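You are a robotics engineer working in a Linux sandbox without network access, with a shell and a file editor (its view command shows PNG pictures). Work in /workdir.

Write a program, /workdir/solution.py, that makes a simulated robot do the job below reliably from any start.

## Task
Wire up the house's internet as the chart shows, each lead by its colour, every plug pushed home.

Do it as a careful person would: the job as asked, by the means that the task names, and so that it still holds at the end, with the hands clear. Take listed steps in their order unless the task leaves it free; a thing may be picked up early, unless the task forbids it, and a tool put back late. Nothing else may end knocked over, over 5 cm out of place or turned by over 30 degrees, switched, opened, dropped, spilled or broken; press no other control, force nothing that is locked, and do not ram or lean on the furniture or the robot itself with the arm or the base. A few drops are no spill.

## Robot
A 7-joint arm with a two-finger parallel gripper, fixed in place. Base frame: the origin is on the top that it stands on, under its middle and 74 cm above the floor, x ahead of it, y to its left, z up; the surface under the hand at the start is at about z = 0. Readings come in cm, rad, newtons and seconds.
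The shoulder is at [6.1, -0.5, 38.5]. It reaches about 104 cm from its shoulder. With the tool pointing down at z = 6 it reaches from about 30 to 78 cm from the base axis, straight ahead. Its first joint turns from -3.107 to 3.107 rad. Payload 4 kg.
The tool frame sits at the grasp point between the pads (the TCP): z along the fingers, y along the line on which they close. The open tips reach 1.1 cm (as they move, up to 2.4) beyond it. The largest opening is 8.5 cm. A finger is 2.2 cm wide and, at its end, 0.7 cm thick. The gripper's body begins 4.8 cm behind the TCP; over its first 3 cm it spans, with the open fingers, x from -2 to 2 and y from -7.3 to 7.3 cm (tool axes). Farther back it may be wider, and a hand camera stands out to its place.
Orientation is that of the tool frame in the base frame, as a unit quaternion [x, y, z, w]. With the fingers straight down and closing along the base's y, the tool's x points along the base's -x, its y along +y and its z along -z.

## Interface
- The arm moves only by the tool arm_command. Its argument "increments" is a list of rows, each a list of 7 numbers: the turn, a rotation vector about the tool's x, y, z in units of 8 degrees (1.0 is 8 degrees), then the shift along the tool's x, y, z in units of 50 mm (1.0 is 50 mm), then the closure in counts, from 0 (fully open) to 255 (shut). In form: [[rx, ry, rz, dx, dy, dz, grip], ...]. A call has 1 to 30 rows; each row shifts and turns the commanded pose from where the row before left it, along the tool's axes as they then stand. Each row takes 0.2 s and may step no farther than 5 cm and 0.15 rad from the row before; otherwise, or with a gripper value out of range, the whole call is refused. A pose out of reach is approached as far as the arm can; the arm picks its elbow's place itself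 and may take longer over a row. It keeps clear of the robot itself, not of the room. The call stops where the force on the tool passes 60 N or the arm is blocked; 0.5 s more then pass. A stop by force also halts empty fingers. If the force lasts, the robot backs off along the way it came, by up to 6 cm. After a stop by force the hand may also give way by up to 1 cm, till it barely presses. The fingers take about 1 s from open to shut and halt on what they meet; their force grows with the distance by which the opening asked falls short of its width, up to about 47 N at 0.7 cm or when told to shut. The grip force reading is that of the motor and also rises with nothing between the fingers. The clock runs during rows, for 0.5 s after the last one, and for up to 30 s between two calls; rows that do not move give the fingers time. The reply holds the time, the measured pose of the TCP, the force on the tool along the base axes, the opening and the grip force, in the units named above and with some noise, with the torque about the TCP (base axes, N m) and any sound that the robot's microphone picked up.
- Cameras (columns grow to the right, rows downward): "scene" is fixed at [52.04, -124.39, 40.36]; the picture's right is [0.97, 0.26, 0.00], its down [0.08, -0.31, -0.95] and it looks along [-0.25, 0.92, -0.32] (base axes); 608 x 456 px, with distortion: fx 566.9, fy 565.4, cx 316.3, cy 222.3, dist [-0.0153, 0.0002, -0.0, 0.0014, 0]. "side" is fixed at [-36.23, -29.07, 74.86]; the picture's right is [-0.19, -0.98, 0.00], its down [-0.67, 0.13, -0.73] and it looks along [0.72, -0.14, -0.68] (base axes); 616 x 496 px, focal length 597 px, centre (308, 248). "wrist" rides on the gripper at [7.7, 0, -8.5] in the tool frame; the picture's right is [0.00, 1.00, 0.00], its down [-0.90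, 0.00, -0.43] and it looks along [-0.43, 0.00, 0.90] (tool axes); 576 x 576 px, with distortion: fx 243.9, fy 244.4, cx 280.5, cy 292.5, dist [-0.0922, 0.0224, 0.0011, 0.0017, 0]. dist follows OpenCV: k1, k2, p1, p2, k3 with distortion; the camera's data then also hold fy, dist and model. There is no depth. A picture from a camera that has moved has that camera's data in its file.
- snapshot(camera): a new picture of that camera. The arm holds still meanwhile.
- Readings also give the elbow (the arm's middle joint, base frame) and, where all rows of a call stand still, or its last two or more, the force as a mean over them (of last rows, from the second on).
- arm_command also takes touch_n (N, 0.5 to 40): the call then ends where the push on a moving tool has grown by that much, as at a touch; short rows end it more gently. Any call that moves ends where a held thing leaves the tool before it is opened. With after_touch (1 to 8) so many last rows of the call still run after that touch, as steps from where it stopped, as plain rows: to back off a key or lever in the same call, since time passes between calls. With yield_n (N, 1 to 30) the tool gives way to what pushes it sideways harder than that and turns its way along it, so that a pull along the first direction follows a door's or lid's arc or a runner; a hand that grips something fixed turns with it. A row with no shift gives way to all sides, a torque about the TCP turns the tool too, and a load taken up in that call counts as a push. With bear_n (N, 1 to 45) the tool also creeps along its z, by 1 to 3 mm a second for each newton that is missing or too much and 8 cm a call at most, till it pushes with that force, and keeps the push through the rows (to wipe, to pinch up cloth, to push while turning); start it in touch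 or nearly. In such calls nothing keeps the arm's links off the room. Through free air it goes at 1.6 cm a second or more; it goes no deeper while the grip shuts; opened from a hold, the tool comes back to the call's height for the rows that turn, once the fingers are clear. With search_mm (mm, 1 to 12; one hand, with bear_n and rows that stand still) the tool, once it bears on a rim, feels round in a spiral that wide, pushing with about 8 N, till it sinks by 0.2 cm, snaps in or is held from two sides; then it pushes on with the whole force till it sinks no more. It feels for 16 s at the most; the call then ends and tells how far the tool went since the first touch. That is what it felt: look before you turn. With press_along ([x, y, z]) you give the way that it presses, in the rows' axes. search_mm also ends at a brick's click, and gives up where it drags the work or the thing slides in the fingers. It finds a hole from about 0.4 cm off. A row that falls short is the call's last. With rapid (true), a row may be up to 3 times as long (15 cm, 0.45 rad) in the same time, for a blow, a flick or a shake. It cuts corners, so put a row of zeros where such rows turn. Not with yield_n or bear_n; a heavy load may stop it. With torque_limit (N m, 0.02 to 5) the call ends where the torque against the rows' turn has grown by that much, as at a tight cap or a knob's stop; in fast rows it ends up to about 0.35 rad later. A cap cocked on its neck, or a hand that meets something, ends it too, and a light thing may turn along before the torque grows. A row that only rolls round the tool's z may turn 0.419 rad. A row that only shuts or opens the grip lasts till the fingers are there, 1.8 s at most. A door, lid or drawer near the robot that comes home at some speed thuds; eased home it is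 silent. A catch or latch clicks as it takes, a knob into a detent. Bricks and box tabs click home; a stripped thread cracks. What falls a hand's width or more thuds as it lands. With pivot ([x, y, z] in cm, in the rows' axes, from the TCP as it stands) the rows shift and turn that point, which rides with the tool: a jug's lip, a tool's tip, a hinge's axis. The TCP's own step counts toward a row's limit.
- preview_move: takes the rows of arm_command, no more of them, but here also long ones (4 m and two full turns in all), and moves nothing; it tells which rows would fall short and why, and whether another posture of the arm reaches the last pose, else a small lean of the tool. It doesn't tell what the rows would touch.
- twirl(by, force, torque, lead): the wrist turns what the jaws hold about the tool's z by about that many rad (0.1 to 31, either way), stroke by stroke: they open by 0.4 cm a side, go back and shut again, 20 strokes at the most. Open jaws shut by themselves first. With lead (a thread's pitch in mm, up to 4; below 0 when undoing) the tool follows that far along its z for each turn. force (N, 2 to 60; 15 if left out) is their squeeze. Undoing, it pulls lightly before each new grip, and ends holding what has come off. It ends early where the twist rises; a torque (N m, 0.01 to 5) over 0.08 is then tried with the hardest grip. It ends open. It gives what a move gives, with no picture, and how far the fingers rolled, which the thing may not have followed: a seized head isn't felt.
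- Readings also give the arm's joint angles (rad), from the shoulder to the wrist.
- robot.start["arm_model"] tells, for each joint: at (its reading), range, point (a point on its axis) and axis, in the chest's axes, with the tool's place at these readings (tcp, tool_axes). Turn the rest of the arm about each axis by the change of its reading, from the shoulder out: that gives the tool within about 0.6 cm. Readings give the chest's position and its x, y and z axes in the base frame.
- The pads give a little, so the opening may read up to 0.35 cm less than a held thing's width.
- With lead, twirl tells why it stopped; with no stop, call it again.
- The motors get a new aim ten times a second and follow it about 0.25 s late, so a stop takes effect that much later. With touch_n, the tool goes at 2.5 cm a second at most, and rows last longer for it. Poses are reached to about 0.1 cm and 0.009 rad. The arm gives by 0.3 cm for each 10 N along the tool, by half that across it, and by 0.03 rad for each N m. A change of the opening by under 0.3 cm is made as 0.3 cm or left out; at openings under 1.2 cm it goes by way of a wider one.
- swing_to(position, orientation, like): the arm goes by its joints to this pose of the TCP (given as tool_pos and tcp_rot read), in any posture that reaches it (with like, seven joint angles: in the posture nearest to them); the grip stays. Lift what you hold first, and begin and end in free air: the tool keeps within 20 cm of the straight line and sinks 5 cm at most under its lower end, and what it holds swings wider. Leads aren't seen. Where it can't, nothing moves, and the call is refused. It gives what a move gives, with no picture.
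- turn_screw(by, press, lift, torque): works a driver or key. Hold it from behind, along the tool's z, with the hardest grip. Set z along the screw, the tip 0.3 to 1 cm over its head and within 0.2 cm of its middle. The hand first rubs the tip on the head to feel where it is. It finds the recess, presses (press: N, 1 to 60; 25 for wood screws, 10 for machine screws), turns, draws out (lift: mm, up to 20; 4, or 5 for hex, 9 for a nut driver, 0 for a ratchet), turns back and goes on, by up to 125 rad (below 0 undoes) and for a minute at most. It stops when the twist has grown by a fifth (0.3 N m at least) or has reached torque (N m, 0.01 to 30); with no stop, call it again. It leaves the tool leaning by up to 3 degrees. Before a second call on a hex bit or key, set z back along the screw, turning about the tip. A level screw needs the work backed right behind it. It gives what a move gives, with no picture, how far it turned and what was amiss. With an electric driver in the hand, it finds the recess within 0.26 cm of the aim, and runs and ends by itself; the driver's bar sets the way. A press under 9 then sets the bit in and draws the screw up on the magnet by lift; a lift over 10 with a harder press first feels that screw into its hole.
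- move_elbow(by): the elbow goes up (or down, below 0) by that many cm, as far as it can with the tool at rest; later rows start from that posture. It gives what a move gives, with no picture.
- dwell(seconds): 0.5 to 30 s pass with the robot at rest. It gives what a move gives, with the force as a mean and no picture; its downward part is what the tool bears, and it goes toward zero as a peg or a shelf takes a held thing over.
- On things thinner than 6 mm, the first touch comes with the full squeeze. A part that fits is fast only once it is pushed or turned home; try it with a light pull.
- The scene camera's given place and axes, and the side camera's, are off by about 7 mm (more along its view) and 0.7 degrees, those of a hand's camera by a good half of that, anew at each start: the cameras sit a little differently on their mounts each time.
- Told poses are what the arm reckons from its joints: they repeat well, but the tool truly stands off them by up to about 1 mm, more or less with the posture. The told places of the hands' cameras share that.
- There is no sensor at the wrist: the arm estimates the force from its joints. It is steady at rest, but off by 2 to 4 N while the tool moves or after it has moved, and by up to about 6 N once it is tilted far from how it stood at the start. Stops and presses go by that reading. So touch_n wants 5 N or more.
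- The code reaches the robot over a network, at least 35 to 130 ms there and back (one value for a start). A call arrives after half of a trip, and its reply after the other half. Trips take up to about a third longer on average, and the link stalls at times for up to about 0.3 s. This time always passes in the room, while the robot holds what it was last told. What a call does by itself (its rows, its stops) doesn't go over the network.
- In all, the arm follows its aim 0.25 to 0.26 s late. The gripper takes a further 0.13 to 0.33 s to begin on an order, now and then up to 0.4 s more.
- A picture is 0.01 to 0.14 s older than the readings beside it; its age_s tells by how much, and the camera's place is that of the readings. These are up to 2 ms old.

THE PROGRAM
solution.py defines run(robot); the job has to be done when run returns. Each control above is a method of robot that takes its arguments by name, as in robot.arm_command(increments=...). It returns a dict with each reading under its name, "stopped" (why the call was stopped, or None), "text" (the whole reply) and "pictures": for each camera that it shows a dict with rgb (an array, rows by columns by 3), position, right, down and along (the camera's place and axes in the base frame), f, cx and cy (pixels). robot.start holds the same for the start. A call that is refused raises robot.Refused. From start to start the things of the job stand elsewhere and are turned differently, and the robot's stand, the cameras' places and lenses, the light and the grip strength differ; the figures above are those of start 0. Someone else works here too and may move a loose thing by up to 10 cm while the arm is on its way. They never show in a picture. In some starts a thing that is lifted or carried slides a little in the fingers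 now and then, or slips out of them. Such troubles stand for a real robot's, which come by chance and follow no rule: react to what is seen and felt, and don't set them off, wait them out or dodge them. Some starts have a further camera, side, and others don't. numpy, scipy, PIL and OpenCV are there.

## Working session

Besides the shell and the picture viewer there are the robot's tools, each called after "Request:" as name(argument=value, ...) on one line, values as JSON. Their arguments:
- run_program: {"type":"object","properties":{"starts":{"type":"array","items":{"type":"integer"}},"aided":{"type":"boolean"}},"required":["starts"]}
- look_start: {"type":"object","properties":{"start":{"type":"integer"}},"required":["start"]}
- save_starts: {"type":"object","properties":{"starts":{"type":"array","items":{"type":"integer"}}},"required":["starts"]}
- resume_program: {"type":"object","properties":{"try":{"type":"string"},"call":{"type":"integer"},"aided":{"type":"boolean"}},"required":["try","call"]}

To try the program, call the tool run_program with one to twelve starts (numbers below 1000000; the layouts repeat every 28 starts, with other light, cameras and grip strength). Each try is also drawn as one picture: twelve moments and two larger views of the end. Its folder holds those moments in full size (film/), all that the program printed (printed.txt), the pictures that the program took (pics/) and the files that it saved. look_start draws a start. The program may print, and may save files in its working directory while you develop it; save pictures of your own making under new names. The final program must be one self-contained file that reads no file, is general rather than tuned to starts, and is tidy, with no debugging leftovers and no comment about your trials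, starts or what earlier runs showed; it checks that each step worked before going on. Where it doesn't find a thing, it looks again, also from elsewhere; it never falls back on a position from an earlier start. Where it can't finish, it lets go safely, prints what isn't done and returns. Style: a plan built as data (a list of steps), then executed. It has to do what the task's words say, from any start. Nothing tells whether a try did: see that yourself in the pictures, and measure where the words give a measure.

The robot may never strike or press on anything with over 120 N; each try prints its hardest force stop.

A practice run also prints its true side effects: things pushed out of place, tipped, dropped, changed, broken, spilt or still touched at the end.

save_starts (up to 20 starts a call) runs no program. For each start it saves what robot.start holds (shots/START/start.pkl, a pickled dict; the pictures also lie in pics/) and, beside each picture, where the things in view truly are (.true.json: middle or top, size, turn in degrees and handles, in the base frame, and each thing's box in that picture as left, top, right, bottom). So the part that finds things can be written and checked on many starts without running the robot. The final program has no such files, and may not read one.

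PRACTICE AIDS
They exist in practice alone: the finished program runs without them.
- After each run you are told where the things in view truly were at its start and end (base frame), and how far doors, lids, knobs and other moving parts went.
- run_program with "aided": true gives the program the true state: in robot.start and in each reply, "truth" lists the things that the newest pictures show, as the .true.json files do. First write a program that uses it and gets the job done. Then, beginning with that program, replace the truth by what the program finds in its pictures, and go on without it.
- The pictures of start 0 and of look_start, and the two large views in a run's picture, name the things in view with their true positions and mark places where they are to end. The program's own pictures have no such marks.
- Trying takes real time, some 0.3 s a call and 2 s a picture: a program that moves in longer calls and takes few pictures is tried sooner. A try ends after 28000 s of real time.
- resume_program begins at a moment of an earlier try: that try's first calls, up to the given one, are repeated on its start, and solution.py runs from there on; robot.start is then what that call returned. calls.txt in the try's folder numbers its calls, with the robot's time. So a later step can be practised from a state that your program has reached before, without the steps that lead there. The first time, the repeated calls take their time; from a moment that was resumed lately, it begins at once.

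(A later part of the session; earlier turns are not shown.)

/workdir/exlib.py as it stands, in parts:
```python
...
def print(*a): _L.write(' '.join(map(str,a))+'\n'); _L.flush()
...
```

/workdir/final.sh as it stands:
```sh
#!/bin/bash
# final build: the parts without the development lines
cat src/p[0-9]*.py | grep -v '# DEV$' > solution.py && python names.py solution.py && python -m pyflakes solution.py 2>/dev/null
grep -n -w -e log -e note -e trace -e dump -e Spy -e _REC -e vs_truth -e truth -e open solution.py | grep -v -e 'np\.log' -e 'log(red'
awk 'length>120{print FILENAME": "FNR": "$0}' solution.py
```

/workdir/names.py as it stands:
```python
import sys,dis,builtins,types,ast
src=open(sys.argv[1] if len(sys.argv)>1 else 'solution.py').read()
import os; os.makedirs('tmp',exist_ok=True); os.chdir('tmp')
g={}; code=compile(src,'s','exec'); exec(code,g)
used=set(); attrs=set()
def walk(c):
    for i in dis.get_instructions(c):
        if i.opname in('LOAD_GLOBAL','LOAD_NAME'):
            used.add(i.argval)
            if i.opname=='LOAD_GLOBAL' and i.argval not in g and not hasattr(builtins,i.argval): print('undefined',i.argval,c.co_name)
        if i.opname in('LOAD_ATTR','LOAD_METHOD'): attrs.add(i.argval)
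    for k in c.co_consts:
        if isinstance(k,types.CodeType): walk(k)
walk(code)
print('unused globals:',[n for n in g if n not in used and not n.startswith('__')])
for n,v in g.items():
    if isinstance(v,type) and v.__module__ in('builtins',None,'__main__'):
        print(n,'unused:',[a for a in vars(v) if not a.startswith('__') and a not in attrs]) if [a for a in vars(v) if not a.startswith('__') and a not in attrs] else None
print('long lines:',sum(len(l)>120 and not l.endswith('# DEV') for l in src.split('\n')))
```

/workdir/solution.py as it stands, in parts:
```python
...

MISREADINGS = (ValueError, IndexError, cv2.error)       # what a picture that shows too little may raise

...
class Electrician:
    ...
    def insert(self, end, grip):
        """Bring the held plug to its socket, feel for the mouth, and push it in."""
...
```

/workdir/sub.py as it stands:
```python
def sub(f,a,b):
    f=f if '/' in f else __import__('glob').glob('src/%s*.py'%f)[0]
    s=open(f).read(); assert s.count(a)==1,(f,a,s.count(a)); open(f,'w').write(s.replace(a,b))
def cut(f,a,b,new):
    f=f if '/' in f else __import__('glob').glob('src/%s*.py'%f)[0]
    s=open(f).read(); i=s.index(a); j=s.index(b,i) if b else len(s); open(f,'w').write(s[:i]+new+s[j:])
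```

View /workdir/runs/042_start645/film.png

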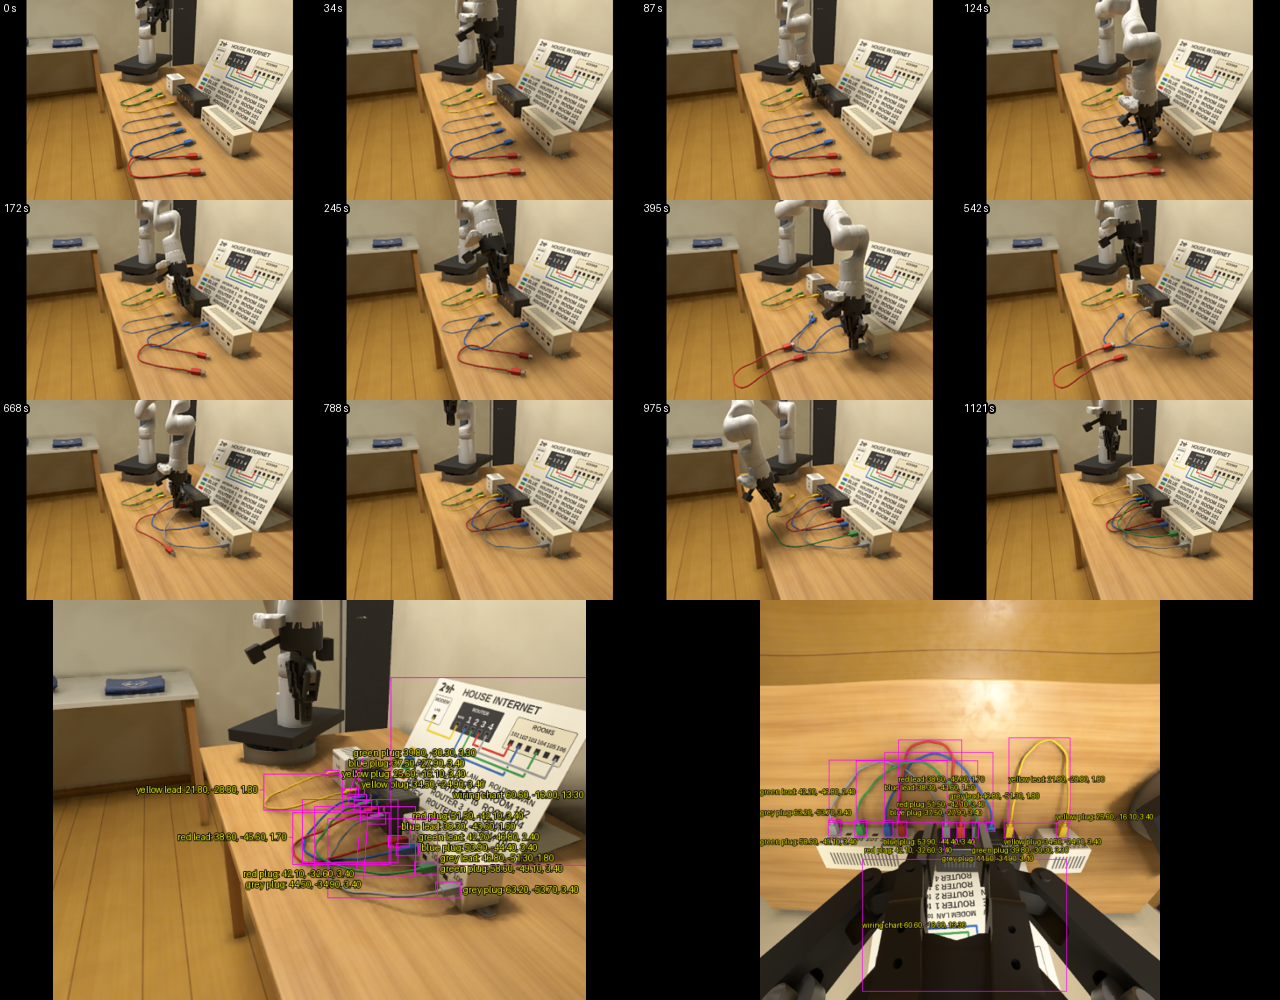

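```bash
cd /workdir && ./final.sh; cat src/p2_row.py src/p4_site.py src/p4b_chart.py | grep -v '# DEV$'
```

```text
unused globals: ['run']
long lines: 0
1197:        """About how many cables are in the way of the open fingers."""
# ------------------------------------------------------------------ finding the devices

@dataclass
class Front:
    """Where a device stands: the foot of its front's middle, and the way a plug goes in."""
    box: Box
    foot: np.ndarray
    yaw: float
    match: float = 0.0

    @property
    def inward(self):
        return heading(self.yaw)

    @property
    def right(self):
        return heading(self.yaw - 90)

    def socket(self, label):
        return self.foot + self.box.sockets[label] * self.right + SOCKET_Z * UP


def front_drawing(box, cell):
    """The lettering and the sockets on a device's front, in cells of this size."""
    fine = 0.025
    sheet = np.zeros((round((box.height - 1.0) / fine), round((box.width - 0.6) / fine)), np.float32)

    def stamp(shape, place, z, width, height):
        w, h = round(width / fine), round(height / fine)
        x = round(sheet.shape[1] / 2 + (place - width / 2) / fine)
        y = round((box.height - 0.4 - z - height / 2) / fine)
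        sheet[y:y + h, x:x + w] = cv2.resize(shape, (w, h), interpolation=cv2.INTER_AREA)

    def lettering(text):
        page = np.zeros((120, 100 * len(text)), np.uint8)
        cv2.putText(page, text, (10, 100), cv2.FONT_HERSHEY_SIMPLEX, 3, 1, 12)
        x, y, w, h = cv2.boundingRect(page)
        return page[y:y + h, x:x + w].astype(np.float32)

    stamp(lettering(box.title[0]), box.title[1], box.title[2], 4.7, 0.85)
    for label, place in box.sockets.items():
        stamp(lettering(label), place, 5.12, 0.87 * len(label), 1.2 if label.isdigit() else 0.88)
        opening = np.ones((42, 58), np.float32)
        if box.dark:
            opening[3:-3, 3:-3] = -0.1
            stamp(0.5 * opening, place, SOCKET_Z, 1.46, 1.06)
        else:
            stamp(opening, place, SOCKET_Z, 1.35, 0.97)
    sheet = cv2.resize(sheet, None, fx=fine / cell, fy=fine / cell, interpolation=cv2.INTER_AREA)
    return cv2.GaussianBlur(sheet if box.dark else -sheet, (0, 0), 0.9)


def match_front(view, guess, reach, swing, cell):
    """The place near a guess at which the device's front best fits the picture."""
    box = guess.box
    drawing = front_drawing(box, cell)
    grey = view.rgb.astype(np.float32).mean(2)
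    slack = round(reach / cell)
    columns = (np.arange(drawing.shape[1] + 2 * slack) - (drawing.shape[1] - 1) / 2 - slack) * cell
    rows = (np.arange(drawing.shape[0]) + 0.5) * cell

    def local_detail(image):
        return image - cv2.GaussianBlur(image, (0, 0), 1.0 / cell)

    drawing = local_detail(drawing)
    best = Front(box, guess.foot, guess.yaw, -1.0)
    for yaw in guess.yaw + np.linspace(-swing, swing, 5 if swing else 1):
        for depth in np.arange(-reach, reach + 1e-6, 1.5 * cell):
            trial = Front(box, guess.foot + depth * guess.inward, yaw)
            if (trial.foot - view.place) @ trial.inward < 3:
                continue
            grid = plane_grid(trial.foot + (box.height - 0.4) * UP, trial.right, -UP, columns, rows)
            seen = local_detail(view.sample(grey, grid, float(grey.mean())))
            trial.match, x, _ = peak(cv2.matchTemplate(seen, drawing, cv2.TM_CCOEFF_NORMED))
            if trial.match > best.match:
                trial.foot = trial.foot + (x - slack) * cell * trial.right
                best = trial
    return best


def row_guesses(view, count=5):
    """Places within reach where a dark box stands between two pale ones: (foot, yaw)."""
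    size = 220
    cells = np.arange(size) - size / 2
    red, _, blue = cv2.split(cv2.GaussianBlur(view.rgb.astype(np.float32), (0, 0), 1.0) + 1)
    bright = np.percentile(red, 75)
    dark = np.clip((0.6 - red / bright) / 0.2, 0, 1)
    bluish = blue / red
    timber = np.percentile(bluish, 20)
    pale = (1 - dark) * np.clip((bluish / timber - 1.25) / 0.3, 0, 1)
    wood = (1 - dark) * (1 - pale)

    def footprint(image, heights):
        return np.min([view.sample(image, plane_grid(z * UP, heading(0), heading(90), cells, cells))
                       for z in heights], axis=0)

    dark, pale = footprint(dark, (1.5, 4.0, 6.5)), footprint(pale, (1.5, 4.0, 6.5))
    wood = footprint(wood, (0.0,))
    distance = np.hypot(cells[None, :], cells[:, None])
    in_reach = ((distance > 25) & (distance < 80)).astype(np.float32)
    found = []
    for yaw in range(0, 360, 4):
        grid = (plane_grid(0, heading(yaw - 90), heading(yaw), cells, cells) + size / 2).astype(np.float32)

        def filled(image, width, depth):
            return cv2.blur(cv2.remap(image, grid[..., 0], grid[..., 1], cv2.INTER_LINEAR), (width, depth))

        score = in_reach * np.roll(filled(wood, 56, 8), 10, axis=0)
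        for box in BOXES.values():
            fill = filled(dark if box.dark else pale, round(box.width) - 2, 5)
            score = score * (0.05 + np.roll(fill, -round(box.place), axis=1))
        best, x, y = peak(score)
        middle = (x - size / 2) * heading(yaw - 90) + (y - size / 2) * heading(yaw)
        found.append((best, middle - BOX_DEPTH / 2 * heading(yaw), float(yaw)))
    kept = []
    for _, foot, yaw in sorted(found, key=lambda item: -item[0]):
        if all(abs(wrap(yaw - other)) > 7 or np.linalg.norm(foot - place) > 6 for place, other in kept):
            kept.append((foot, yaw))
    return kept[:count]


def row_at(foot, yaw):
    return {name: Front(box, foot + box.place * heading(yaw - 90), yaw) for name, box in BOXES.items()}


def find_row(view):
    """About where a picture from afar shows the row: the router's foot and yaw, or None."""
    for guess in row_guesses(view):
        fronts = [match_front(view, front, 5.0, 6.0, 0.2) for front in row_at(*guess).values()]
        fronts = [front for front in fronts if front.match > 0.48]
        if len(fronts) >= 2:
            line = fronts[-1].foot - fronts[0].foot
            if abs(np.linalg.norm(line) - (fronts[-1].box.place - fronts[0].box.place)) < 2.0:
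                feet = [front.foot - front.box.place * unit(line) for front in fronts]
                return np.mean(feet, axis=0), yaw_of(line) + 90
    return None


def place_row(view, guess):
    """The router's foot and yaw from a near picture of all three devices, or None.

    The row's length tells its distance better than the camera's tilt does.
    """
    fronts = [match_front(view, front, 9.0, 6.0, 0.2) for front in row_at(*guess).values()]
    line = fronts[-1].foot - fronts[0].foot
    scale = (fronts[-1].box.place - fronts[0].box.place) / np.linalg.norm(line)
    feet = [view.place + scale * (front.foot - view.place) - front.box.place * unit(line) for front in fronts]
    if min(front.match for front in fronts) < 0.4 or abs(scale - 1) > 0.1 or np.ptp(feet, axis=0).max() > 1.0:
        return None
    return np.mean(feet, axis=0) * [1, 1, 0], yaw_of(line) + 90


def socket_drawing(dark, cell):
    def rectangle(width, height):
        across = np.clip((width / 2 - np.abs(np.arange(-38, 39) * cell)) / cell + 0.5, 0, 1)
        down = np.clip((height / 2 - np.abs(np.arange(-33, 34) * cell)) / cell + 0.5, 0, 1)
        return np.outer(down, across).astype(np.float32)

    drawing = rectangle(1.46, 1.08) - 1.2 * rectangle(1.3, 0.92) if dark else -rectangle(1.35, 0.97)
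    return cv2.GaussianBlur(drawing, (0, 0), 1.6)


def sight_sockets(view, front, reach):
    """The empty sockets that a close picture shows: label to place on the device's front."""
    cell = 0.025
    drawing = socket_drawing(front.box.dark, cell)
    grey = view.rgb.astype(np.float32).mean(2)
    slack = round(reach / cell)
    columns, rows = ((np.arange(n + 2 * slack) - (n - 1) / 2 - slack) * cell for n in drawing.shape[::-1])
    seen = {}
    for label in front.box.sockets:
        socket = front.socket(label)
        sight = socket - view.place
        pixel = view.project(socket)
        if (np.linalg.norm(sight) > 28 or unit(sight) @ front.inward < 0.4
                or not np.all((pixel > 25) & (pixel < np.array(grey.shape[::-1]) - 25))):
            continue
        patch = view.sample(grey, plane_grid(socket, front.right, -UP, columns, rows))
        match, x, y = peak(cv2.matchTemplate(patch, drawing, cv2.TM_CCOEFF_NORMED))
        if match > (0.55 if front.box.dark else 0.9) and 0 < min(x, y) and max(x, y) < 2 * slack:
            seen[label] = socket + (x - slack) * cell * front.right - (y - slack) * cell * UP
    return seen


def adjust(views, fronts, mount, reach):
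    """Fit the devices' places and the hand camera's mounting to many views; also lists the sockets seen."""
    sightings = [(view, name, label, view.remount(mount).project(place))
                 for view in views for name, front in fronts.items()
                 for label, place in sight_sockets(view.remount(mount), front, reach).items()]

    def unpack(x):
        return {name: Front(front.box, np.array([x[7 + 3 * i], x[8 + 3 * i], x[6]]), x[9 + 3 * i])
                for i, (name, front) in enumerate(fronts.items())}

    def errors(x):
        row = unpack(x)
        for view in views:
            view.remount(x[:6])
        line = yaw_of(row["rooms"].foot - row["modem"].foot) + 90
        misses = [view.project(row[name].socket(label)) - pixel for view, name, label, pixel in sightings]
        beliefs = [x[:3] / 0.4, x[3:6] / 0.008, [x[6] / 0.025],
                   [wrap(front.yaw - line) / 0.15 for front in row.values()],
                   *[(row[name].foot - front.foot)[:2] / 3.0 for name, front in fronts.items()]]
        return np.concatenate([*misses, 0.3 * np.concatenate(beliefs)])

    start = np.r_[mount, 0.0, np.ravel([[*front.foot[:2], front.yaw] for front in fronts.values()])]
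    fit = least_squares(errors, start, loss="soft_l1", f_scale=0.4, x_scale="jac")
    misses = np.linalg.norm(errors(fit.x)[:2 * len(sightings)].reshape(-1, 2), axis=1)
    seen = [(name, label) for miss, (_, name, label, _) in zip(misses, sightings) if miss < 1.0]
    return unpack(fit.x), fit.x[:6], seen

# ------------------------------------------------------------------ surveying the site

TRAVEL_Z = 40.0
# Close looks at the sockets: place along the row, then the hand's yaw, pitch and roll.
SURVEY_LOOKS = [(-18, 0, 35, 0), (-15, 25, 30, -10), (-9, -20, 35, 12), (-2, 25, 35, 0),
                (2, -25, 22, -12), (11, 10, 30, 15), (19, -10, 35, -15), (25, 15, 30, -15),
                (25, -30, 30, 0), (29, -15, 25, -22)]


class Site:
    """The row of devices.  Its own axes are along the row, inward and up, from the router's foot."""

    def __init__(self, fronts):
        self.fronts = fronts
        router = fronts["router"]
        self.yaw = router.yaw
        self.pose = Pose(router.foot, level_frame(self.yaw - 90))
        self.wood = None        # the table's tint and brightness
        self.chart = {}         # colour: the lead's left and right socket

    def device_shapes(self):
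        return [self.pose.points([(box.place + side * (box.width / 2 + 0.2), inward, z) for side in (-1, 0, 1)
                                  for inward in (-0.2, BOX_DEPTH) for z in (0, box.height + 0.1)])
                for box in BOXES.values()]

    def hand(self, along, inward, z, yaw=0.0, pitch=0.0):
        return Pose(self.pose.points([along, inward, z]), hand_frame(self.yaw + yaw, pitch))

    def seat(self, socket):
        """The pose of a plug that is home in this socket."""
        front = self.fronts[socket[0]]
        return Pose(front.socket(socket[1]) - BODY_FRONT * front.inward, level_frame(front.yaw))

    def along(self, place):
        return self.pose.local(place)[..., 0]

    def inward(self, place):
        return self.pose.local(place)[..., 1]

    def cable_way(self, sockets):
        """Where a cable lies that runs straight out from one socket or in a loop between two."""
        ends = [self.along(self.seat(socket).place) for socket in sockets]
        if len(ends) == 1:
            return np.float32([(ends[0] - 0.1, 0), (ends[0], -15), (ends[0] + 0.1, 0)])
        span, angles = np.ptp(ends), np.linspace(0, np.pi, 30)
        loop = np.c_[np.mean(ends) - span / 2 * np.cos(angles),
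                     -3.0 - (23.3 - 0.37 * span) * np.abs(np.sin(angles)) ** (0.75 + span / 28)]
        return np.float32([(min(ends), 0), *loop, (max(ends), 0)])

    def intrusion(self, way, plug):
        """How far a plug would have to move to be outside a cable's way, with room for the fingers."""
        spine = self.pose.local(plug.points([(NOSE_END, 0, 0), (0, 0, 0), (BOOT_END, 0, 0)]))[:, :2]
        return max(cv2.pointPolygonTest(way, point, True) + room
                   for point, room in zip(spine.tolist(), (1.0, 2.8, 1.8)))

    def clearance(self, points):
        """How far points stay from the devices and from the chart that leans back behind them."""
        along, inward, z = np.moveaxis(self.pose.local(points), -1, 0)
        gaps = [BOX_DEPTH + 0.2 * z - inward]
        for box in BOXES.values():
            gaps.append(np.max([np.abs(along - box.place) - box.width / 2, -inward, z - box.height], axis=0))
        return np.min(gaps, axis=0)

    def turn_of(self, hand):
        """How far the hand is turned to the left from facing the devices."""
        return wrap(yaw_of(-hand.frame[:, 0]) - self.yaw - 40) + 40

    def admits(self, hand, opening, margin=0.15, floor=-0.08):
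        """Whether the arm reaches this pose with the hand clear of the equipment and above a floor."""
        wrist = wrist_of(hand)
        twist = wrap(self.yaw - yaw_of(wrist - SHOULDER) - 90) + self.turn_of(hand) - 90
        if not (within_reach(hand) and self.pose.local(wrist)[1] < 4.0
                and abs(twist) < WRIST_TWIST and -110 < self.turn_of(hand) < 145):
            return False
        outline = hand.points(hand_outline(opening))
        return self.clearance(outline).min() > margin and outline[:, 2].min() > floor


def rough_rows(arm):
    """Sightings of the row, first by the fixed cameras, then from above by the hand's."""
    for camera in ("side", "scene"):
        if camera in arm.robot.start["pictures"]:
            yield find_row(View(arm.robot.start["pictures"][camera]))
    for radius in (45, 35, 55):
        for azimuth in (-65, -20, 25, -100, 70):
            arm.swing(Pose(SHOULDER * [1, 1, 0] + radius * heading(azimuth) + TRAVEL_Z * UP,
                           hand_frame(azimuth + 100, 10)))
            yield find_row(arm.look())


def locate_row(arm, guess):
    """The devices' fronts near a guess, seen by the hand's camera from a safe distance; or None."""
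    site = Site(row_at(*guess))
    arm.swing(site.hand(0, -18, TRAVEL_Z))
    for along, z in ((0, 24), (5, 27), (-4, 25)):
        arm.move(site.hand(along, -17, z, pitch=25), within=2.0)
        found = place_row(arm.look(), guess)
        if found:
            return row_at(*found)
    return None


def measure_row(arm, fronts):
    """The fronts' exact places, and how the hand's camera sits on its mount; None unless all sockets show."""
    site, views, mount = Site(fronts), [], arm.mount
    for distance in (20, 22, 18):
        for along, yaw, pitch, roll in SURVEY_LOOKS:
            hand = camera_pose(site.pose.points([along, 0, SOCKET_Z]), site.yaw + yaw, pitch, roll, distance)
            if site.admits(hand, 8.5, margin=1.0) and within_reach(hand, 1.0):
                arm.move(hand.shifted(-3 * fronts["router"].inward), hand)
                views.append(arm.look())
        for reach in (1.3, 0.4, 0.25):
            fronts, mount, seen = adjust(views, fronts, mount, reach)
        if len(seen) >= 20 and all((name, label) in seen for name, box in BOXES.items() for label in box.sockets):
            return fronts, mount
    return None


def survey(arm):
    """Find the devices and measure their sockets."""
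    arm.move(arm.pose.at_height(TRAVEL_Z))
    for guess in filter(None, rough_rows(arm)):
        fronts = locate_row(arm, guess)
        measured = fronts and measure_row(arm, fronts)
        if measured:
            fronts, arm.mount = measured
            return Site(fronts)
        arm.move(drawn_in(arm.pose.at_height(TRAVEL_Z)), within=3.0)
    raise Trouble("the modem, router and room panel were not found")

# ------------------------------------------------------------------ reading the chart

CHART_LEAN = 28.0
CHART_SCALE = 2 / 3             # of its drawing of the row
CHART_CELL = 0.25               # in the row's measure
# How much of the paper's red, green and blue a line of each colour takes away.
INKS = {"grey": (0.24, 0.23, 0.20), "blue": (0.45, 0.36, 0.20), "green": (0.45, 0.27, 0.42),
        "red": (0.16, 0.45, 0.47), "yellow": (0.05, 0.12, 0.47)}
SOCKETS = {(name, label): box.place + place for name, box in BOXES.items() for label, place in box.sockets.items()}


def chart_drawing(along, down):
    """The devices as the chart draws them, at these places beside the router's middle and below its sockets."""
    x, y = np.meshgrid(along, down)
    sheet = np.ones(x.shape, np.float32)
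    for box in BOXES.values():
        outside = np.maximum(np.abs(x - box.place) - box.width / 2, np.abs(y + 3.1) - 5.2)
        sheet[outside < 0] = 0.3 if box.dark else 0.75
        sheet[outside < -CHART_CELL] = 0.3 if box.dark else 0.95
    for place in SOCKETS.values():
        sheet[(np.abs(x - place) < 0.85) & (np.abs(y) < 0.8)] = 0.15
    return cv2.GaussianBlur(sheet, (0, 0), 1.0)


def flatten_chart(view, site, along, down):
    """The chart's drawing in a picture, seen straight on, and how well it was found."""
    def fine_detail(image):
        return image - cv2.GaussianBlur(image, (0, 0), 1.5 / CHART_CELL)

    boxes = down < 2.4
    drawing, rgb = fine_detail(chart_drawing(along, down[boxes])), view.rgb.astype(np.float32)
    columns, rows = np.arange(-62, 62, CHART_CELL), np.arange(-22, 22, CHART_CELL)
    best = (None, -1.0)
    for yaw, inward in lattice(site.yaw + np.arange(-18, 19, 3), np.arange(14, 40, 1.0)):
        slope = level_frame(yaw) @ turn([0, 1, 0], CHART_LEAN) @ UP
        flat = view.sample(rgb, plane_grid(site.pose.points([8, inward, 21]), CHART_SCALE * heading(yaw - 90),
                                           -CHART_SCALE * slope, columns, rows))
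        scores = cv2.matchTemplate(fine_detail(flat[:-np.sum(~boxes), :, 1]), drawing, cv2.TM_CCOEFF_NORMED)
        _, match, _, (x, y) = cv2.minMaxLoc(scores)
        if match > best[1]:
            best = flat[y:y + len(down), x:x + len(along)], match
    return best


def wiring_in(view, site):
    """Each lead's left and right socket, as a picture of the chart shows them; None if it is not plain."""
    along, down = np.arange(-25.5, 37.5, CHART_CELL), np.arange(-9.0, 3.7, CHART_CELL)
    flat, match = flatten_chart(view, site, along, down)
    band = flat[down > 2.7].mean(axis=0)
    shade = 1 - band / np.maximum(ndimage.grey_closing(band, size=(round(3.3 / CHART_CELL), 1)), 1)
    inks = np.array([shade[np.abs(along - place) < 1.5].sum(axis=0) * CHART_CELL for place in SOCKETS.values()])
    printed = np.array(list(INKS.values()))
    inks *= 2 * printed.sum(axis=0) / np.maximum(inks.sum(axis=0), 0.1)
    names = [list(INKS)[np.argmin(np.linalg.norm(printed - ink, axis=1))] if ink.sum() > 0.3 else None for ink in inks]
    wiring = {colour: tuple(socket for socket, name in zip(SOCKETS, names) if name == colour) for colour in INKS}
    return wiring if match > 0.4 and all(len(sockets) == 2 for sockets in wiring.values()) else None
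```

```bash
cd /workdir && cat src/p5_leads.py src/p6_grips.py | grep -v '# DEV$'; sed -n 272,290p src/p8_work.py
```

```text
# ------------------------------------------------------------------ seeing the leads

# Tints as log(red / green) and log(blue / green) beside the table's wood.  Each is a line
# through its looks in glare, in plain light, in the table's glow and at a blurred edge.
TINTS = {"wood": [(-0.11, 0.19), (0.03, -0.07), (-0.15, -0.02)],
         "grey": [(-0.28, 0.50), (-0.24, 0.41)],
         "blue": [(-0.45, 0.72), (-0.80, 1.05)],
         "green": [(-0.55, 0.12), (-1.00, -0.08), (-0.60, -0.40), (-0.60, -0.05)],
         "red": [(0.45, 0.35), (0.90, 0.25), (0.65, 0.00)],
         "yellow": [(-0.20, -0.38), (-0.05, -1.20), (0.02, -0.65)]}
PALE_YELLOW = [(-0.20, -0.10), (-0.12, -0.30)]        # only where it is as bright as the wood


def block(rear, front, width, height):
    return np.array([(x, y * width / 2, z * height / 2)
                     for x in (rear, front) for y in (-1, 1) for z in (-1, 1)])


def ring(x, width):
    angles = np.radians(np.arange(0, 360, 30))
    return np.c_[np.full(12, x), width / 2 * np.cos(angles), width / 2 * np.sin(angles)]


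BODY_SHAPE = block(BODY_REAR, BODY_FRONT, PLUG_WIDTH - 0.06, PLUG_HEIGHT - 0.06)
NOSE_SHAPE = block(BODY_FRONT, NOSE_END, 1.17, 0.8)
BOOT_SHAPE = np.r_[ring(BODY_REAR, BOOT_WIDTH + 0.05), ring(BOOT_END, 0.66)]
STAND_SHAPE = np.array([(x, y, z) for x in (-14, 16) for y in (-13, 25) for z in (0, 10)], float)
STUB_SHAPE = np.r_[ring(BOOT_END, CABLE_WIDTH), ring(BOOT_END - 1.0, CABLE_WIDTH)]


def tint_of(view):
    red, green, blue = cv2.split(np.log(cv2.GaussianBlur(view.rgb.astype(np.float32), (0, 0), 0.6) + 6))
    return np.dstack([red - green, blue - green]), np.exp(np.maximum(red, green))


def distance_to_line(points, line):
    line, distances = np.array(line, np.float32), []
    for start, span in zip(line, np.diff(line, axis=0)):
        share = np.clip((points - start) @ span / (span @ span), 0, 1)
        distances.append(np.linalg.norm(points - start - share[..., None] * span, axis=-1))
    return np.min(distances, axis=0)


def hull_mask(view, points):
    mask = np.zeros(view.rgb.shape[:2], np.uint8)
    ahead = points[(points - view.place) @ view.axes[:, 2] > 1.0]
    if len(ahead) > 2:
        cv2.fillConvexPoly(mask, cv2.convexHull(view.project(ahead).round().astype(np.int32)), 1)
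    return mask > 0


def finger_shapes(opening):
    """Convex pieces of the two fingers, in the tool frame."""
    outline = hand_outline(opening)
    pieces = []
    for side in (-1, 1):
        own = outline[(outline[:, 1] * side > 0) & (np.abs(outline[:, 0]) < 2)]
        pad = np.array([(x, side * opening / 2, z) for x in (-1.1, 1.1) for z in (TIP, -2.0)])
        pieces.append(np.r_[own, pad])
    return pieces


class Sight:
    """A hand's picture sorted by colour."""

    def __init__(self, view, hand, opening, site):
        self.view = view
        tint, light = tint_of(view)
        if site.wood is None:
            table = site.pose.points(plane_grid(0, heading(0), heading(90), range(-25, 40), range(-25, -2)))
            site.wood = np.nanmedian(view.sample(np.dstack([tint, light]), table, np.nan), axis=(0, 1))
        tint = tint - site.wood[:2]
        distances = {name: distance_to_line(tint, line) for name, line in TINTS.items()}
        dull = view.rgb[..., 1] < 0.92 * site.wood[2]
        distances["yellow"] = np.minimum(distances["yellow"], distance_to_line(tint, PALE_YELLOW) + dull)
        nearest = np.argmin(list(distances.values()), axis=0)
        masks = {name: nearest == i for i, name in enumerate(TINTS)}
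        fingers = np.any([hull_mask(view, hand.points(piece)) for piece in finger_shapes(opening)], axis=0)
        devices = np.any([hull_mask(view, shape) for shape in site.device_shapes()], axis=0)
        rim = ndimage.binary_dilation(masks["blue"], iterations=2)
        pale = devices | hull_mask(view, STAND_SHAPE) | (cv2.blur(view.rgb[..., 1], (3, 3)) > 238)
        masks["grey"] &= ~rim & ~pale & (light > 0.17 * site.wood[2])

        def soft(mask):
            return cv2.GaussianBlur(mask.astype(np.float32), (0, 0), 0.7)

        self.colour = {name: soft(masks[name] & ~fingers) for name in COLOURS}
        self.fingers, self.devices, self.pale = soft(fingers), soft(devices), soft(pale)

    def others(self, colour):
        """Where the other bright leads show."""
        return np.clip(sum(self.colour[name] for name in COLOURS if name not in (colour, "grey")), 0, 1)

    def hidden(self, colour):
        """Where something else may lie over a lead of this colour, or look like it."""
        return np.clip(self.others(colour) + self.fingers + (self.pale if colour == "grey" else 0), 0, 1)

    def at(self, image, points, outside=0.0):
        points = np.asarray(points)
        flat = points.reshape(-1, 3)
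        padded = np.resize(flat, (-(-len(flat) // 256), 256, 3))
        return self.view.sample(image, padded, outside).ravel()[:len(flat)].reshape(points.shape[:-1])


def plug_pattern(yaw, cell):
    """Weights on a patch of the table: positive where a plug with its cable shows, negative round it."""
    steps = np.arange(-round(5 / cell), round(5 / cell) + 1) * cell
    x, y, _ = np.moveaxis(plane_grid(0, heading(0), heading(90), steps, steps) @ level_frame(yaw), -1, 0)

    def share(rear, front, inner, outer):
        area = (x > rear) & (x < front) & (np.abs(y) >= inner) & (np.abs(y) < outer)
        return area / area.sum()

    pattern = (0.55 * share(BODY_REAR + 0.1, BODY_FRONT - 0.1, 0.3, 0.75)
               + 0.15 * share(BOOT_END, BODY_FRONT, 0, 0.3) + 0.3 * share(-4.4, BOOT_END, 0, 0.25)
               - 0.5 * share(-1.5, 2.5, 1.3, 2.0) - 0.4 * share(-3.6, -2.0, 0.7, 1.3)
               - 0.3 * share(2.9, 4.0, 0, 0.8))
    return pattern.astype(np.float32)


def spot_plugs(sights, site, colour, seated):
    """Loose plugs of one colour on the table, the likeliest first: (score, pose)."""
    cell = 0.2
    along, inward = np.arange(-50, 56, cell), np.arange(-38, 9, cell)
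    grid = site.pose.points(plane_grid(0.85 * UP, heading(0), heading(90), along, inward))
    shown, weight = 0.0, 1e-3
    for sight in sights:
        hidden = np.maximum(sight.hidden(colour), sight.devices)
        for plug in seated:
            hidden = np.maximum(hidden, hull_mask(sight.view, plug.points(block(-3.0, NOSE_END, 2.2, 2.0))))
        trust = (1 - sight.view.sample(hidden, grid, 1.0)) / np.linalg.norm(grid - sight.view.place, axis=2) ** 3
        shown = shown + 3e4 * trust * sight.view.sample(sight.colour[colour], grid)
        weight = weight + 3e4 * trust
    shown = (shown / weight).astype(np.float32)
    yaws = np.arange(0, 360, 10)
    scores = np.array([cv2.filter2D(shown, -1, plug_pattern(yaw, cell)) for yaw in yaws])
    best, found = scores.max(axis=0), []
    best[site.clearance(grid) < 0.5] = 0
    if colour == "grey":
        best[inward > 0] = 0        # the devices' brackets look like grey plugs
    while len(found) < 4 and best.max() > 0.3:
        row, column = np.unravel_index(best.argmax(), best.shape)
        frame = site.pose.frame @ level_frame(yaws[scores[:, row, column].argmax()])
        plug = Pose(np.r_[grid[row, column, :2], PLUG_HEIGHT / 2], frame)
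        found.append((float(best[row, column]), plug))
        x, y, _ = np.moveaxis(plug.local(grid), -1, 0)
        best[(np.abs(x) < 3.5) & (np.abs(y) < 1.5)] = 0
    return found


def depth_inside(view, shape, pixels):
    """How many pixels deep these pixels lie in the outline of a convex shape."""
    corners = view.project(shape)
    corners = corners[cv2.convexHull(corners.astype(np.float32), returnPoints=False)[:, 0]]
    edges = np.roll(corners, -1, axis=0) - corners
    normals = np.c_[-edges[:, 1], edges[:, 0]] / (np.linalg.norm(edges, axis=1, keepdims=True) + 1e-9)
    return (pixels @ normals.T - (corners * normals).sum(axis=1)).min(axis=1)


def fit_plug(sights, colour, guess, slack):
    """The plug's pose whose outline fits the pictures, and the share of its body that shows there.

    slack tells how far it may be from the guess along and about its own axes.
    """
    slack = np.asarray(slack, float)

    def pose_of(x):
        return guess @ Pose(x[:3], Rotation.from_rotvec(np.radians(x[3:6])).as_matrix())

    def patches_round(plug, margin):
        patches = []
        for sight in sights:
            around = plug.points(block(BOOT_END - 0.9, NOSE_END + margin, 1.6 + 2 * margin, 1.4 + margin))
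            rows, columns = np.nonzero(hull_mask(sight.view, around))
            own = sight.colour[colour][rows, columns]
            metal = np.maximum(own, sight.colour["grey"][rows, columns])
            patches.append((sight.view, np.c_[columns, rows], own, metal, 1 - sight.hidden(colour)[rows, columns],
                            1 - sight.pale[rows, columns]))
        return patches

    def layers(view, plug, pixels, swell, blur):
        return [0.5 + 0.5 * np.tanh((depth_inside(view, plug.points(shape), pixels) + swell) / blur)
                for shape in (BODY_SHAPE, BOOT_SHAPE, STUB_SHAPE, NOSE_SHAPE)]

    def errors(x, patches, blur):
        plug, parts = pose_of(x), [2 * x[:6] / slack, [2 * x[6] / 0.4]]
        for view, pixels, own, metal, known, plain in patches:
            body, boot, stub, nose = layers(view, plug, pixels, x[6], blur)
            painted = np.maximum(np.maximum(body, boot), stub)
            nose = nose * (1 - painted)
            parts.append(known * (painted - own) * (1 - nose if colour == "grey" else 1))
            parts.append(0.4 * known * plain * (painted + nose - metal))
        return np.concatenate(parts)

    x = np.zeros(7)
    for margin, blur in ((1.2, 3.0), (0.6, 1.0)):
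        patches = patches_round(pose_of(x), margin)
        x = least_squares(errors, x, args=(patches, blur), x_scale=[0.1] * 3 + [2.0] * 3 + [0.5],
                          ftol=1e-4, max_nfev=25).x
    plug, shared, either = pose_of(x), 0.0, 1e-6
    for view, pixels, own, _, known, _ in patches:
        body, boot, stub, nose = layers(view, plug, pixels, x[6], 1.0)
        painted = np.maximum(np.maximum(body, boot), stub)
        known = known * (1 - nose * (1 - painted))
        shared += (known * np.minimum(painted, own)).sum()
        either += (known * np.maximum(painted, own)).sum()
    return plug, shared / either


def top_edges():
    """The edges round the upper face of the body and of the nose, in halves."""
    def halves(*corners):
        return [(start + (end - start) * a, start + (end - start) * b)
                for start, end in zip(np.array(corners), np.array(corners[1:]))
                for a, b in ((0.1, 0.5), (0.5, 0.9))]

    y, z = PLUG_WIDTH / 2 - 0.04, PLUG_HEIGHT / 2 - 0.03
    rear, front = BODY_REAR + 0.04, BODY_FRONT - 0.03
    body = halves((rear, y, z), (front, y, z), (front, -y, z), (rear, -y, z), (rear, y, z))
    nose = halves((1.7, 0.57, 0.38), (2.5, 0.57, 0.38), (2.5, -0.57, 0.38), (1.7, -0.57, 0.38))
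    return np.array(body + nose)


def sharpen_plug(sights, colour, guess, slack):
    """Refine a plug's pose on the sharp edges of its upper faces."""
    edges, slack = top_edges(), np.asarray(slack, float)
    steps = np.arange(-5, 5.01, 0.25)
    layers = [(sight, np.sqrt(sight.view.rgb.astype(np.float32)), sight.others(colour)) for sight in sights]

    def pose_of(x):
        return guess @ Pose(x[:3], Rotation.from_rotvec(np.radians(x[3:6])).as_matrix())

    def edge_marks(sight, image, covered, plug, spread):
        ends = sight.view.project(plug.points(edges))
        normals = unit(ends[:, 1] - ends[:, 0])[:, ::-1] * [1, -1]
        line = ends[:, :1] + (ends[:, 1:] - ends[:, :1]) * np.linspace(0, 1, 8)[:, None]
        grid = (line[:, :, None] + steps[:, None] * normals[:, None, None]).astype(np.float32)
        grid = grid.reshape(-1, len(steps), 2)
        profiles = cv2.remap(image, grid, None, cv2.INTER_CUBIC).reshape(len(edges), 8, len(steps), 3)
        slope = ndimage.gaussian_filter1d(profiles.mean(axis=1), 2.0, axis=1, order=1)
        strength = np.linalg.norm(slope, axis=2) * 4
        best = np.argmax(strength * np.exp(-0.5 * (steps / spread) ** 2), axis=1)
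        for _ in range(4):
            near = np.clip(best[:, None] + [-1, 0, 1], 0, len(steps) - 1)
            best = near[np.arange(len(edges)), np.take_along_axis(strength, near, 1).argmax(axis=1)]
        weights = np.clip(strength[np.arange(len(edges)), best] / 0.8, 0, 1)
        weights *= 1 - sight.at(covered, plug.points(edges.mean(axis=1)), 1.0)
        return sight.view, ends.mean(axis=1) + steps[best, None] * normals, normals, weights

    def errors(x, marks):
        middles = pose_of(x).points(edges.mean(axis=1))
        return np.concatenate([0.3 * x / slack, *[
            weights * ((view.project(middles) - pixels) * normals).sum(axis=1)
            for view, pixels, normals, weights in marks]])

    x = np.zeros(6)
    for spread in (2.5, 1.5, 1.0):
        marks = [edge_marks(*layer, pose_of(x), spread) for layer in layers]
        x = least_squares(errors, x, args=(marks,), loss="cauchy", f_scale=0.5, x_scale=slack).x
    return pose_of(x)


def top_fit(sight, colour, seat, gaps):
    """How well the ends and the colour of a plug's top fit a picture, if it stands out by these gaps."""
    image = cv2.GaussianBlur(np.sqrt(sight.view.rgb.astype(np.float32)), (0, 0), 0.7)
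    way = unit(np.diff(sight.view.project(seat.points([[0, 0, 0], [1, 0, 0]])), axis=0)[0])
    slope = np.linalg.norm(cv2.Sobel(image, -1, 1, 0, scale=way[0] / 8)
                           + cv2.Sobel(image, -1, 0, 1, scale=way[1] / 8), axis=2)

    def mean_at(values, xs):
        top = np.array([(x, y, PLUG_HEIGHT / 2 - 0.03) for x in xs for y in (-0.3, -0.1, 0.1, 0.3)])
        return sight.at(values, seat.points(top - gaps[:, None, None] * [1, 0, 0])).mean(axis=1)

    rear, front = (np.tanh(mean_at(slope, [x]) / 0.6) for x in (BODY_REAR + 0.04, BODY_FRONT - 0.03))
    own = np.maximum(sight.colour[colour], sight.pale) if colour == "grey" else sight.colour[colour]
    beyond = 0.0 if colour == "grey" else mean_at(own, [BODY_FRONT + 0.2, BODY_FRONT + 0.4])
    return rear + front + 2 * mean_at(own, np.linspace(BODY_REAR, BODY_FRONT - 0.2, 6)) - beyond


def seat_gap(sights, colour, seat):
    """How far a plug stands out from being home in its socket, or None if it is not there."""
    gaps = np.arange(-0.1, 1.3, 0.04)
    fits = [top_fit(sight, colour, seat, gaps) for sight in sights]
    gap = gaps[np.argmax(np.mean(fits, axis=0) - 0.1 * np.abs(gaps))]
    spine = seat.points([(x - gap, 0, 0.2) for x in np.linspace(BOOT_END - 0.5, BODY_FRONT - 0.5, 20)])
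    own = np.array([sight.at(sight.colour[colour], spine) for sight in sights])
    known = 1 - np.array([sight.at(sight.hidden(colour), spine, 1.0) for sight in sights])
    return float(gap) if (own * known).sum() > (0.6 if colour == "grey" else 0.4) * known.sum() else None


def trace_cable(sights, colour, plug, length=16.0, step=0.5):
    """Points along a plug's cable from its boot on, as far as the pictures show it."""
    images = [(sight, np.maximum(cv2.GaussianBlur(sight.colour[colour], (0, 0), 1.2),
                                 0.45 * sight.hidden(colour))) for sight in sights]
    bends = np.array([(side, up) for side in np.linspace(-0.24, 0.24, 7) for up in (-0.1, 0.0, 0.1)])
    offsets = lattice([0.0], np.linspace(-0.6, 0.6, 7), np.linspace(-0.6, 0.6, 3))
    paths = plug.points(offsets + [BOOT_END, 0, 0])[:, None]
    ways = np.tile(-plug.frame[:, 0], (len(paths), 1))
    totals, marks = -2.0 * np.sum(offsets ** 2, axis=1), np.zeros((len(paths), 0))
    for _ in range(round(length / step)):
        sides = unit(np.cross(UP, ways))
        onward = unit(ways[:, None] + bends[:, :1] * sides[:, None] + bends[:, 1:] * UP).reshape(-1, 3)
        parent = np.repeat(np.arange(len(ways)), len(bends))
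        ends = paths[parent, -1] + step * onward
        ends[:, 2] = np.clip(ends[:, 2], CABLE_WIDTH / 2, 9.0)
        onward = unit(ends - paths[parent, -1])
        shown = np.average([sight.at(image, ends, 0.45) for sight, image in images], axis=0,
                           weights=[np.linalg.norm(ends - sight.view.place, axis=1) ** -4 for sight in sights])
        scores = totals[parent] + shown - 2.5 * np.sum((onward - ways[parent]) ** 2, axis=1)
        order = np.argsort(-scores)
        _, distinct = np.unique(np.c_[ends * 8, onward * 8][order].round(), axis=0, return_index=True)
        kept = order[np.sort(distinct)[:120]]
        paths = np.concatenate([paths[parent[kept]], ends[kept, None]], axis=1)
        ways, totals, marks = onward[kept], scores[kept], np.c_[marks[parent[kept]], shown[kept]]
    return paths[0, :np.argmax(np.cumsum(np.r_[0, marks[0] - 0.55])) + 1]


def crossings(sights, colour, plug, length):
    """The leads that lie across the cable behind a plug, each with the place where it first does."""
    cable = trace_cable(sights, colour, plug, length + 12.0)[:round(2 * length)]
    if len(cable) < 3:
        return {}
    line = np.linspace(cable[:-1], cable[1:], 5, endpoint=False, axis=1).reshape(-1, 3)
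    sides = np.repeat(unit(np.cross(UP, np.diff(cable, axis=0))), 5, axis=0)
    band = line[:, None] + sides[:, None] * np.linspace(-0.4, 0.4, 7)[:, None]
    weights = [np.linalg.norm(line - sight.view.place, axis=1) ** -4 * (1.001 - sight.at(sight.fingers, line, 1.0))
               for sight in sights]
    shown = {name: np.average([sight.at(sight.colour[name], band).max(axis=1) for sight in sights], 0, weights)
             for name in COLOURS}
    covered = {name: shown[name] - shown[colour] > 0.5 for name in COLOURS}
    return {name: line[along.argmax()] for name, along in covered.items() if along.any()}


# ------------------------------------------------------------------ choosing a grip

@dataclass(frozen=True, eq=False)
class Grip:
    """A way to hold a lead: the hand's pose in its plug's axes, and the jaws' widths."""
    part: str
    hand: Pose
    width: float
    opening: float
    cost: float
    inserts: bool = False

    def setting(self, plug, roll):
        """The hand's pose that sets a plug here, if it lay rolled; fingers on its body have straightened it."""
        return plug @ rolled(0.0 if self.part == "body" else -roll) @ self.hand


def make_grip(part, width, opening, forward, tip_z, pitch=0.0, roll=0.0, yaw=0.0, cost=0.0, inserts=False, sink=0.0):
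    """A grip with the fingertips so far forward and, with the plug lying flat, so high.

    With sink they reach that much lower, which suits only a plug that is off the table.
    """
    frame = hand_frame(yaw, pitch, roll)
    droop = 1.1 * abs(frame[2, 0]) + (opening / 2 + 0.7) * abs(frame[2, 1])
    rise = max(tip_z, droop + (0.12 if roll == 0 else -0.04)) - PLUG_HEIGHT / 2 - sink
    tips = np.array([forward, -rise * np.tan(np.radians(roll)) * np.cos(np.radians(yaw)), rise])
    return Grip(part, Pose(tips - TIP * frame[:, 2], frame), width, opening, cost, inserts)


def plug_grips():
    grips = []
    for opening, tight in ((2.7, 0.0), (2.1, 0.1)):
        for pitch in (10, 20, 30, 38):
            for tip_z, high in ((0.4, 0.0), (0.58 + 1.1 * np.sin(np.radians(min(pitch, 20))), 0.05)):
                grips.append(make_grip("body", PLUG_WIDTH, opening, -0.45 + pitch / 150, tip_z, pitch,
                                       cost=tight + high + ((pitch - 10) / 40) ** 2, inserts=True))
    for roll in (0, 8, -8, 14, -14, 18, -18, -21, -23, -25):
        grips.append(make_grip("boot", BOOT_WIDTH, 1.9 if abs(roll) < 10 else 1.45, -2.75, 0.4, roll=roll,
                               cost=1.0 + (roll / 35) ** 2, inserts=True))
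    for roll in (0, 14, -14, -18, -21, -23, -25, -27):
        grips.append(make_grip("boot", BOOT_WIDTH, 1.9, -2.75, 0.4, roll=roll,
                               cost=0.9 + (roll / 40) ** 2, inserts=True, sink=0.45))
    for yaw in (0, 180):
        for pitch in (0, 25, -20):
            lean = abs(pitch) / 100
            grips += [make_grip("body", PLUG_WIDTH, 2.4, forward, 0.7, pitch, yaw=yaw, cost=lean)
                      for forward in (-1.8, -0.3, 1.4)]
            grips.append(make_grip("nose", 1.17, 1.8, 2.5, 0.55, pitch, yaw=yaw, cost=0.3 + lean))
            grips.append(make_grip("boot", BOOT_WIDTH, 1.6, -2.8, 0.3, pitch, yaw=yaw, cost=0.2 + lean))
        grips += [make_grip("boot", BOOT_WIDTH, 1.45, -2.75, 0.4, roll=roll, yaw=yaw, cost=0.5)
                  for roll in (-25, -15, 15, 25)]
    return grips


GRIPS = plug_grips()


def cable_grips(plug, cable):
    """Grips on the cable behind a plug."""
    grips = []
    for i in range(4, len(cable) - 2, 2):
        tips = np.r_[cable[i, :2], max(cable[i, 2] - 0.8, 0.08)]
        for yaw in yaw_of(cable[i - 2] - cable[i + 2]) + np.array([0, 180]):
            hand = Pose(tips + TIP * UP, hand_frame(yaw))
            grips.append(Grip("cable", plug.inverse() @ hand, CABLE_WIDTH, 1.8, 0.5 + 0.02 * i))
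    return grips


class Clutter:
    """What pictures from several sides show of other cables and plugs round one plug."""

    def __init__(self, sights, colour, plug, seated):
        self.cable = trace_cable(sights, colour, plug)
        self.seated = seated
        self.layers = []
        for sight in sights:
            nose, body, boot = (ndimage.binary_dilation(hull_mask(sight.view, plug.points(shape)), iterations=2)
                                for shape in (NOSE_SHAPE, BODY_SHAPE, BOOT_SHAPE))
            hides_below = np.zeros(nose.shape, np.float32)
            for point, pixel in zip(self.cable, sight.view.project(self.cable).round().astype(int).tolist()):
                cv2.circle(hides_below, pixel, 8, point[2] + 0.2, -1)
            hides_below[nose | body | boot] = plug.place[2] + 0.5
            foreign = {"grey": ~nose, colour: hides_below == 0}
            shown = np.dstack([sight.colour[name] * foreign.get(name, 1) for name in COLOURS])
            hides_below[shown.sum(axis=2) + nose * sight.colour["grey"] + sight.fingers + sight.pale > 0.55] = np.inf
            self.layers.append((sight.view, np.pad(shown, ((1, 1), (1, 1), (0, 0))),
                                np.pad(hides_below, 1, constant_values=np.inf)))

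    def fill(self, points):
        """How surely each point lies in something: no picture sees past it, and two agree on its colour."""
        closed, votes = True, 0.0
        for view, shown, hides_below in self.layers:
            columns, rows = np.clip(view.project(points).round().astype(int) + 1, 0,
                                    np.array(hides_below.shape[::-1]) - 1).T
            closed = closed & (points[:, 2] < hides_below[rows, columns])
            votes = votes + shown[rows, columns]
        fill = closed * np.clip(votes.max(axis=1) - 0.8, 0, 1)
        for plug in self.seated:
            fill[np.all(np.abs(plug.local(points)) < [2.6, 0.9, 0.8], axis=1)] = 3.0
        return fill

    def against(self, hand, grip):
        """About how many cables are in the way of the open fingers."""
        across = np.arange(0.1, grip.opening / 2 + 0.9, 0.2)
        local = lattice(np.linspace(-1.1, 1.1, 6), np.r_[-across, across], TIP - np.arange(0.3, 5.0, 0.25))
        weights = np.where(local[:, 2] < TIP - 1.3, 0.5, np.abs(local[:, 1]) > grip.width / 2)
        return float(weights @ self.fill(hand.points(local))) / 25

    def over(self, plug):
        """About how many cables lie or hang over a plug."""
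        column = lattice(np.arange(-2.6, 2.8, 0.25), np.linspace(-1.0, 1.0, 7), np.arange(0.45, 4.5, 0.25))
        level = Pose(plug.place, level_frame(yaw_of(plug.frame[:, 0])))
        return float(self.fill(level.points(column)).sum()) / 100


        pressed, caught, twisted = arm.aim, depth(), touch
        for twist in TWISTS:
            if depth() >= min(ENTERED, caught + 0.2):
                break
            spin = seat @ rolled(twist) @ seat.inverse()
            if self.site.admits(spin @ pressed, arm.width) and within_reach((spin @ touch).shifted(1.3 * inward)):
                twisted = spin @ touch
                arm.steer(spin @ pressed, step=0.5)
                trace("twist", twist, depth(), (arm.force - idle) @ seat.frame)  # DEV
        log("  felt", round(caught, 2), round(depth(), 2), round(angle_between(twisted.frame, touch.frame))) if caught < ENTERED else None  # DEV
        return twisted if depth() >= min(ENTERED, caught + 0.2) else None

    def push(self, seat, touch, most, idle):
        """Push the held plug in till it snaps home or sticks; how deep it got.

        touch is the hand's pose with the plug's nose at the socket's mouth.  The arm bends under
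        load, which would wedge the plug, so each step turns the hand straight again and gives
        way to the sides.  A plug that goes hard is rocked.
        """
```

```bash
cd /workdir && cat > tmp/e2.py <<'EOF'
import sys; sys.path.insert(0,'.')
from sub import *
sub('p1', 'MISREADINGS = (ValueError, IndexError, cv2.error)       # what a picture that shows too little may raise',
 'MISREADINGS = (ValueError, LookupError, ArithmeticError, cv2.error)     # raised by a picture that shows too little')
EOF
python tmp/e2.py && ./final.sh; grep -n "self\.robot" solution.py; grep -n -i -e "DEV" -e "truth" -e "debug" -e "trial" -e "start [0-9]" -e "pickle" -e "import " solution.py | grep -v -i device; tail -45 solution.py; python -c "
import importlib.util as u
s=u.spec_from_file_location('s','solution.py'); m=u.module_from_spec(s); import sys; sys.modules['s']=m; s.loader.exec_module(m); print('imports ok', len(m.GRIPS))"; cp solution.py tmp/final_1.py; md5sum solution.py
```

```text
unused globals: ['run']
long lines: 0
1197:        """About how many cables are in the way of the open fingers."""
462:        self.robot = robot
505:            self.read(self.robot.arm_command(increments=rows[first:first + 30], **options))
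530:        return "would fall short" not in self.robot.preview_move(increments=rows[:30])
533:        model = self.robot.start["arm_model"]
538:        return pose.shifted(self.robot.start["chest position"])
543:        self.read(self.robot.swing_to(position=goal.place.tolist(), like=like.tolist(),
560:        self.read(self.robot.arm_command(increments=[[0, 0, 0, 0, 0, 0, grip]]))
563:        picture = self.robot.snapshot(camera="wrist")["pictures"]["wrist"]
6:from contextlib import suppress
7:from dataclasses import dataclass, replace
8:from itertools import cycle, islice
10:import cv2
11:import numpy as np
12:from scipy import ndimage
13:from scipy.optimize import least_squares
14:from scipy.spatial.transform import Rotation
226:            trial = Front(box, guess.foot + depth * guess.inward, yaw)
227:            if (trial.foot - view.place) @ trial.inward < 3:
229:            grid = plane_grid(trial.foot + (box.height - 0.4) * UP, trial.right, -UP, columns, rows)
231:            trial.match, x, _ = peak(cv2.matchTemplate(seen, drawing, cv2.TM_CCOEFF_NORMED))
232:            if trial.match > best.match:
233:                trial.foot = trial.foot + (x - slack) * cell * trial.right
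234:                best = trial


# ------------------------------------------------------------------ the plan

PREPARATION = [(Electrician.survey,), (Electrician.read_chart,)]
RIGHT_END_FIRST = ("grey", "green")
ANCHORED = ("yellow", "blue")


def build_plan(chart):
    """The steps that wire up a chart, each an action with its arguments.

    The right ends of two leads go in first, which keeps these from being dragged about.  A cable
    that lies under another one snags, so the way is cleared before each lead is laid.  The later
    rounds do only what the inspection has found amiss.
    """
    anchoring = [(action, colour, chart[colour][1]) for colour in ANCHORED
                 for action in (Electrician.uncross, Electrician.make_way, Electrician.connect)]
    wiring = []
    for colour in COLOURS:
        sockets = chart[colour][::-1] if colour in RIGHT_END_FIRST else chart[colour]
        wiring += [(action, colour, *sockets)
                   for action in (Electrician.unhook, Electrician.make_way, Electrician.connect)]
        wiring.append((Electrician.mend,))
    return anchoring + 3 * [*wiring, (Electrician.inspect,)]


def perform(job, action, *arguments):
    """Carry out one step; False if it did not work."""
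    try:
        action(job, *arguments)
    except job.setbacks as trouble:
        print(f"{action.__name__}: {trouble}")
        return False
    return True


def run(robot):
    job = Electrician(robot)
    try:
        if all(perform(job, *step) for step in PREPARATION):
            for step in build_plan(job.chart):
                perform(job, *step)
    finally:
        job.finish()
imports ok 72
ce8b238968854b951d79a75b54b2b2cb  solution.py
```

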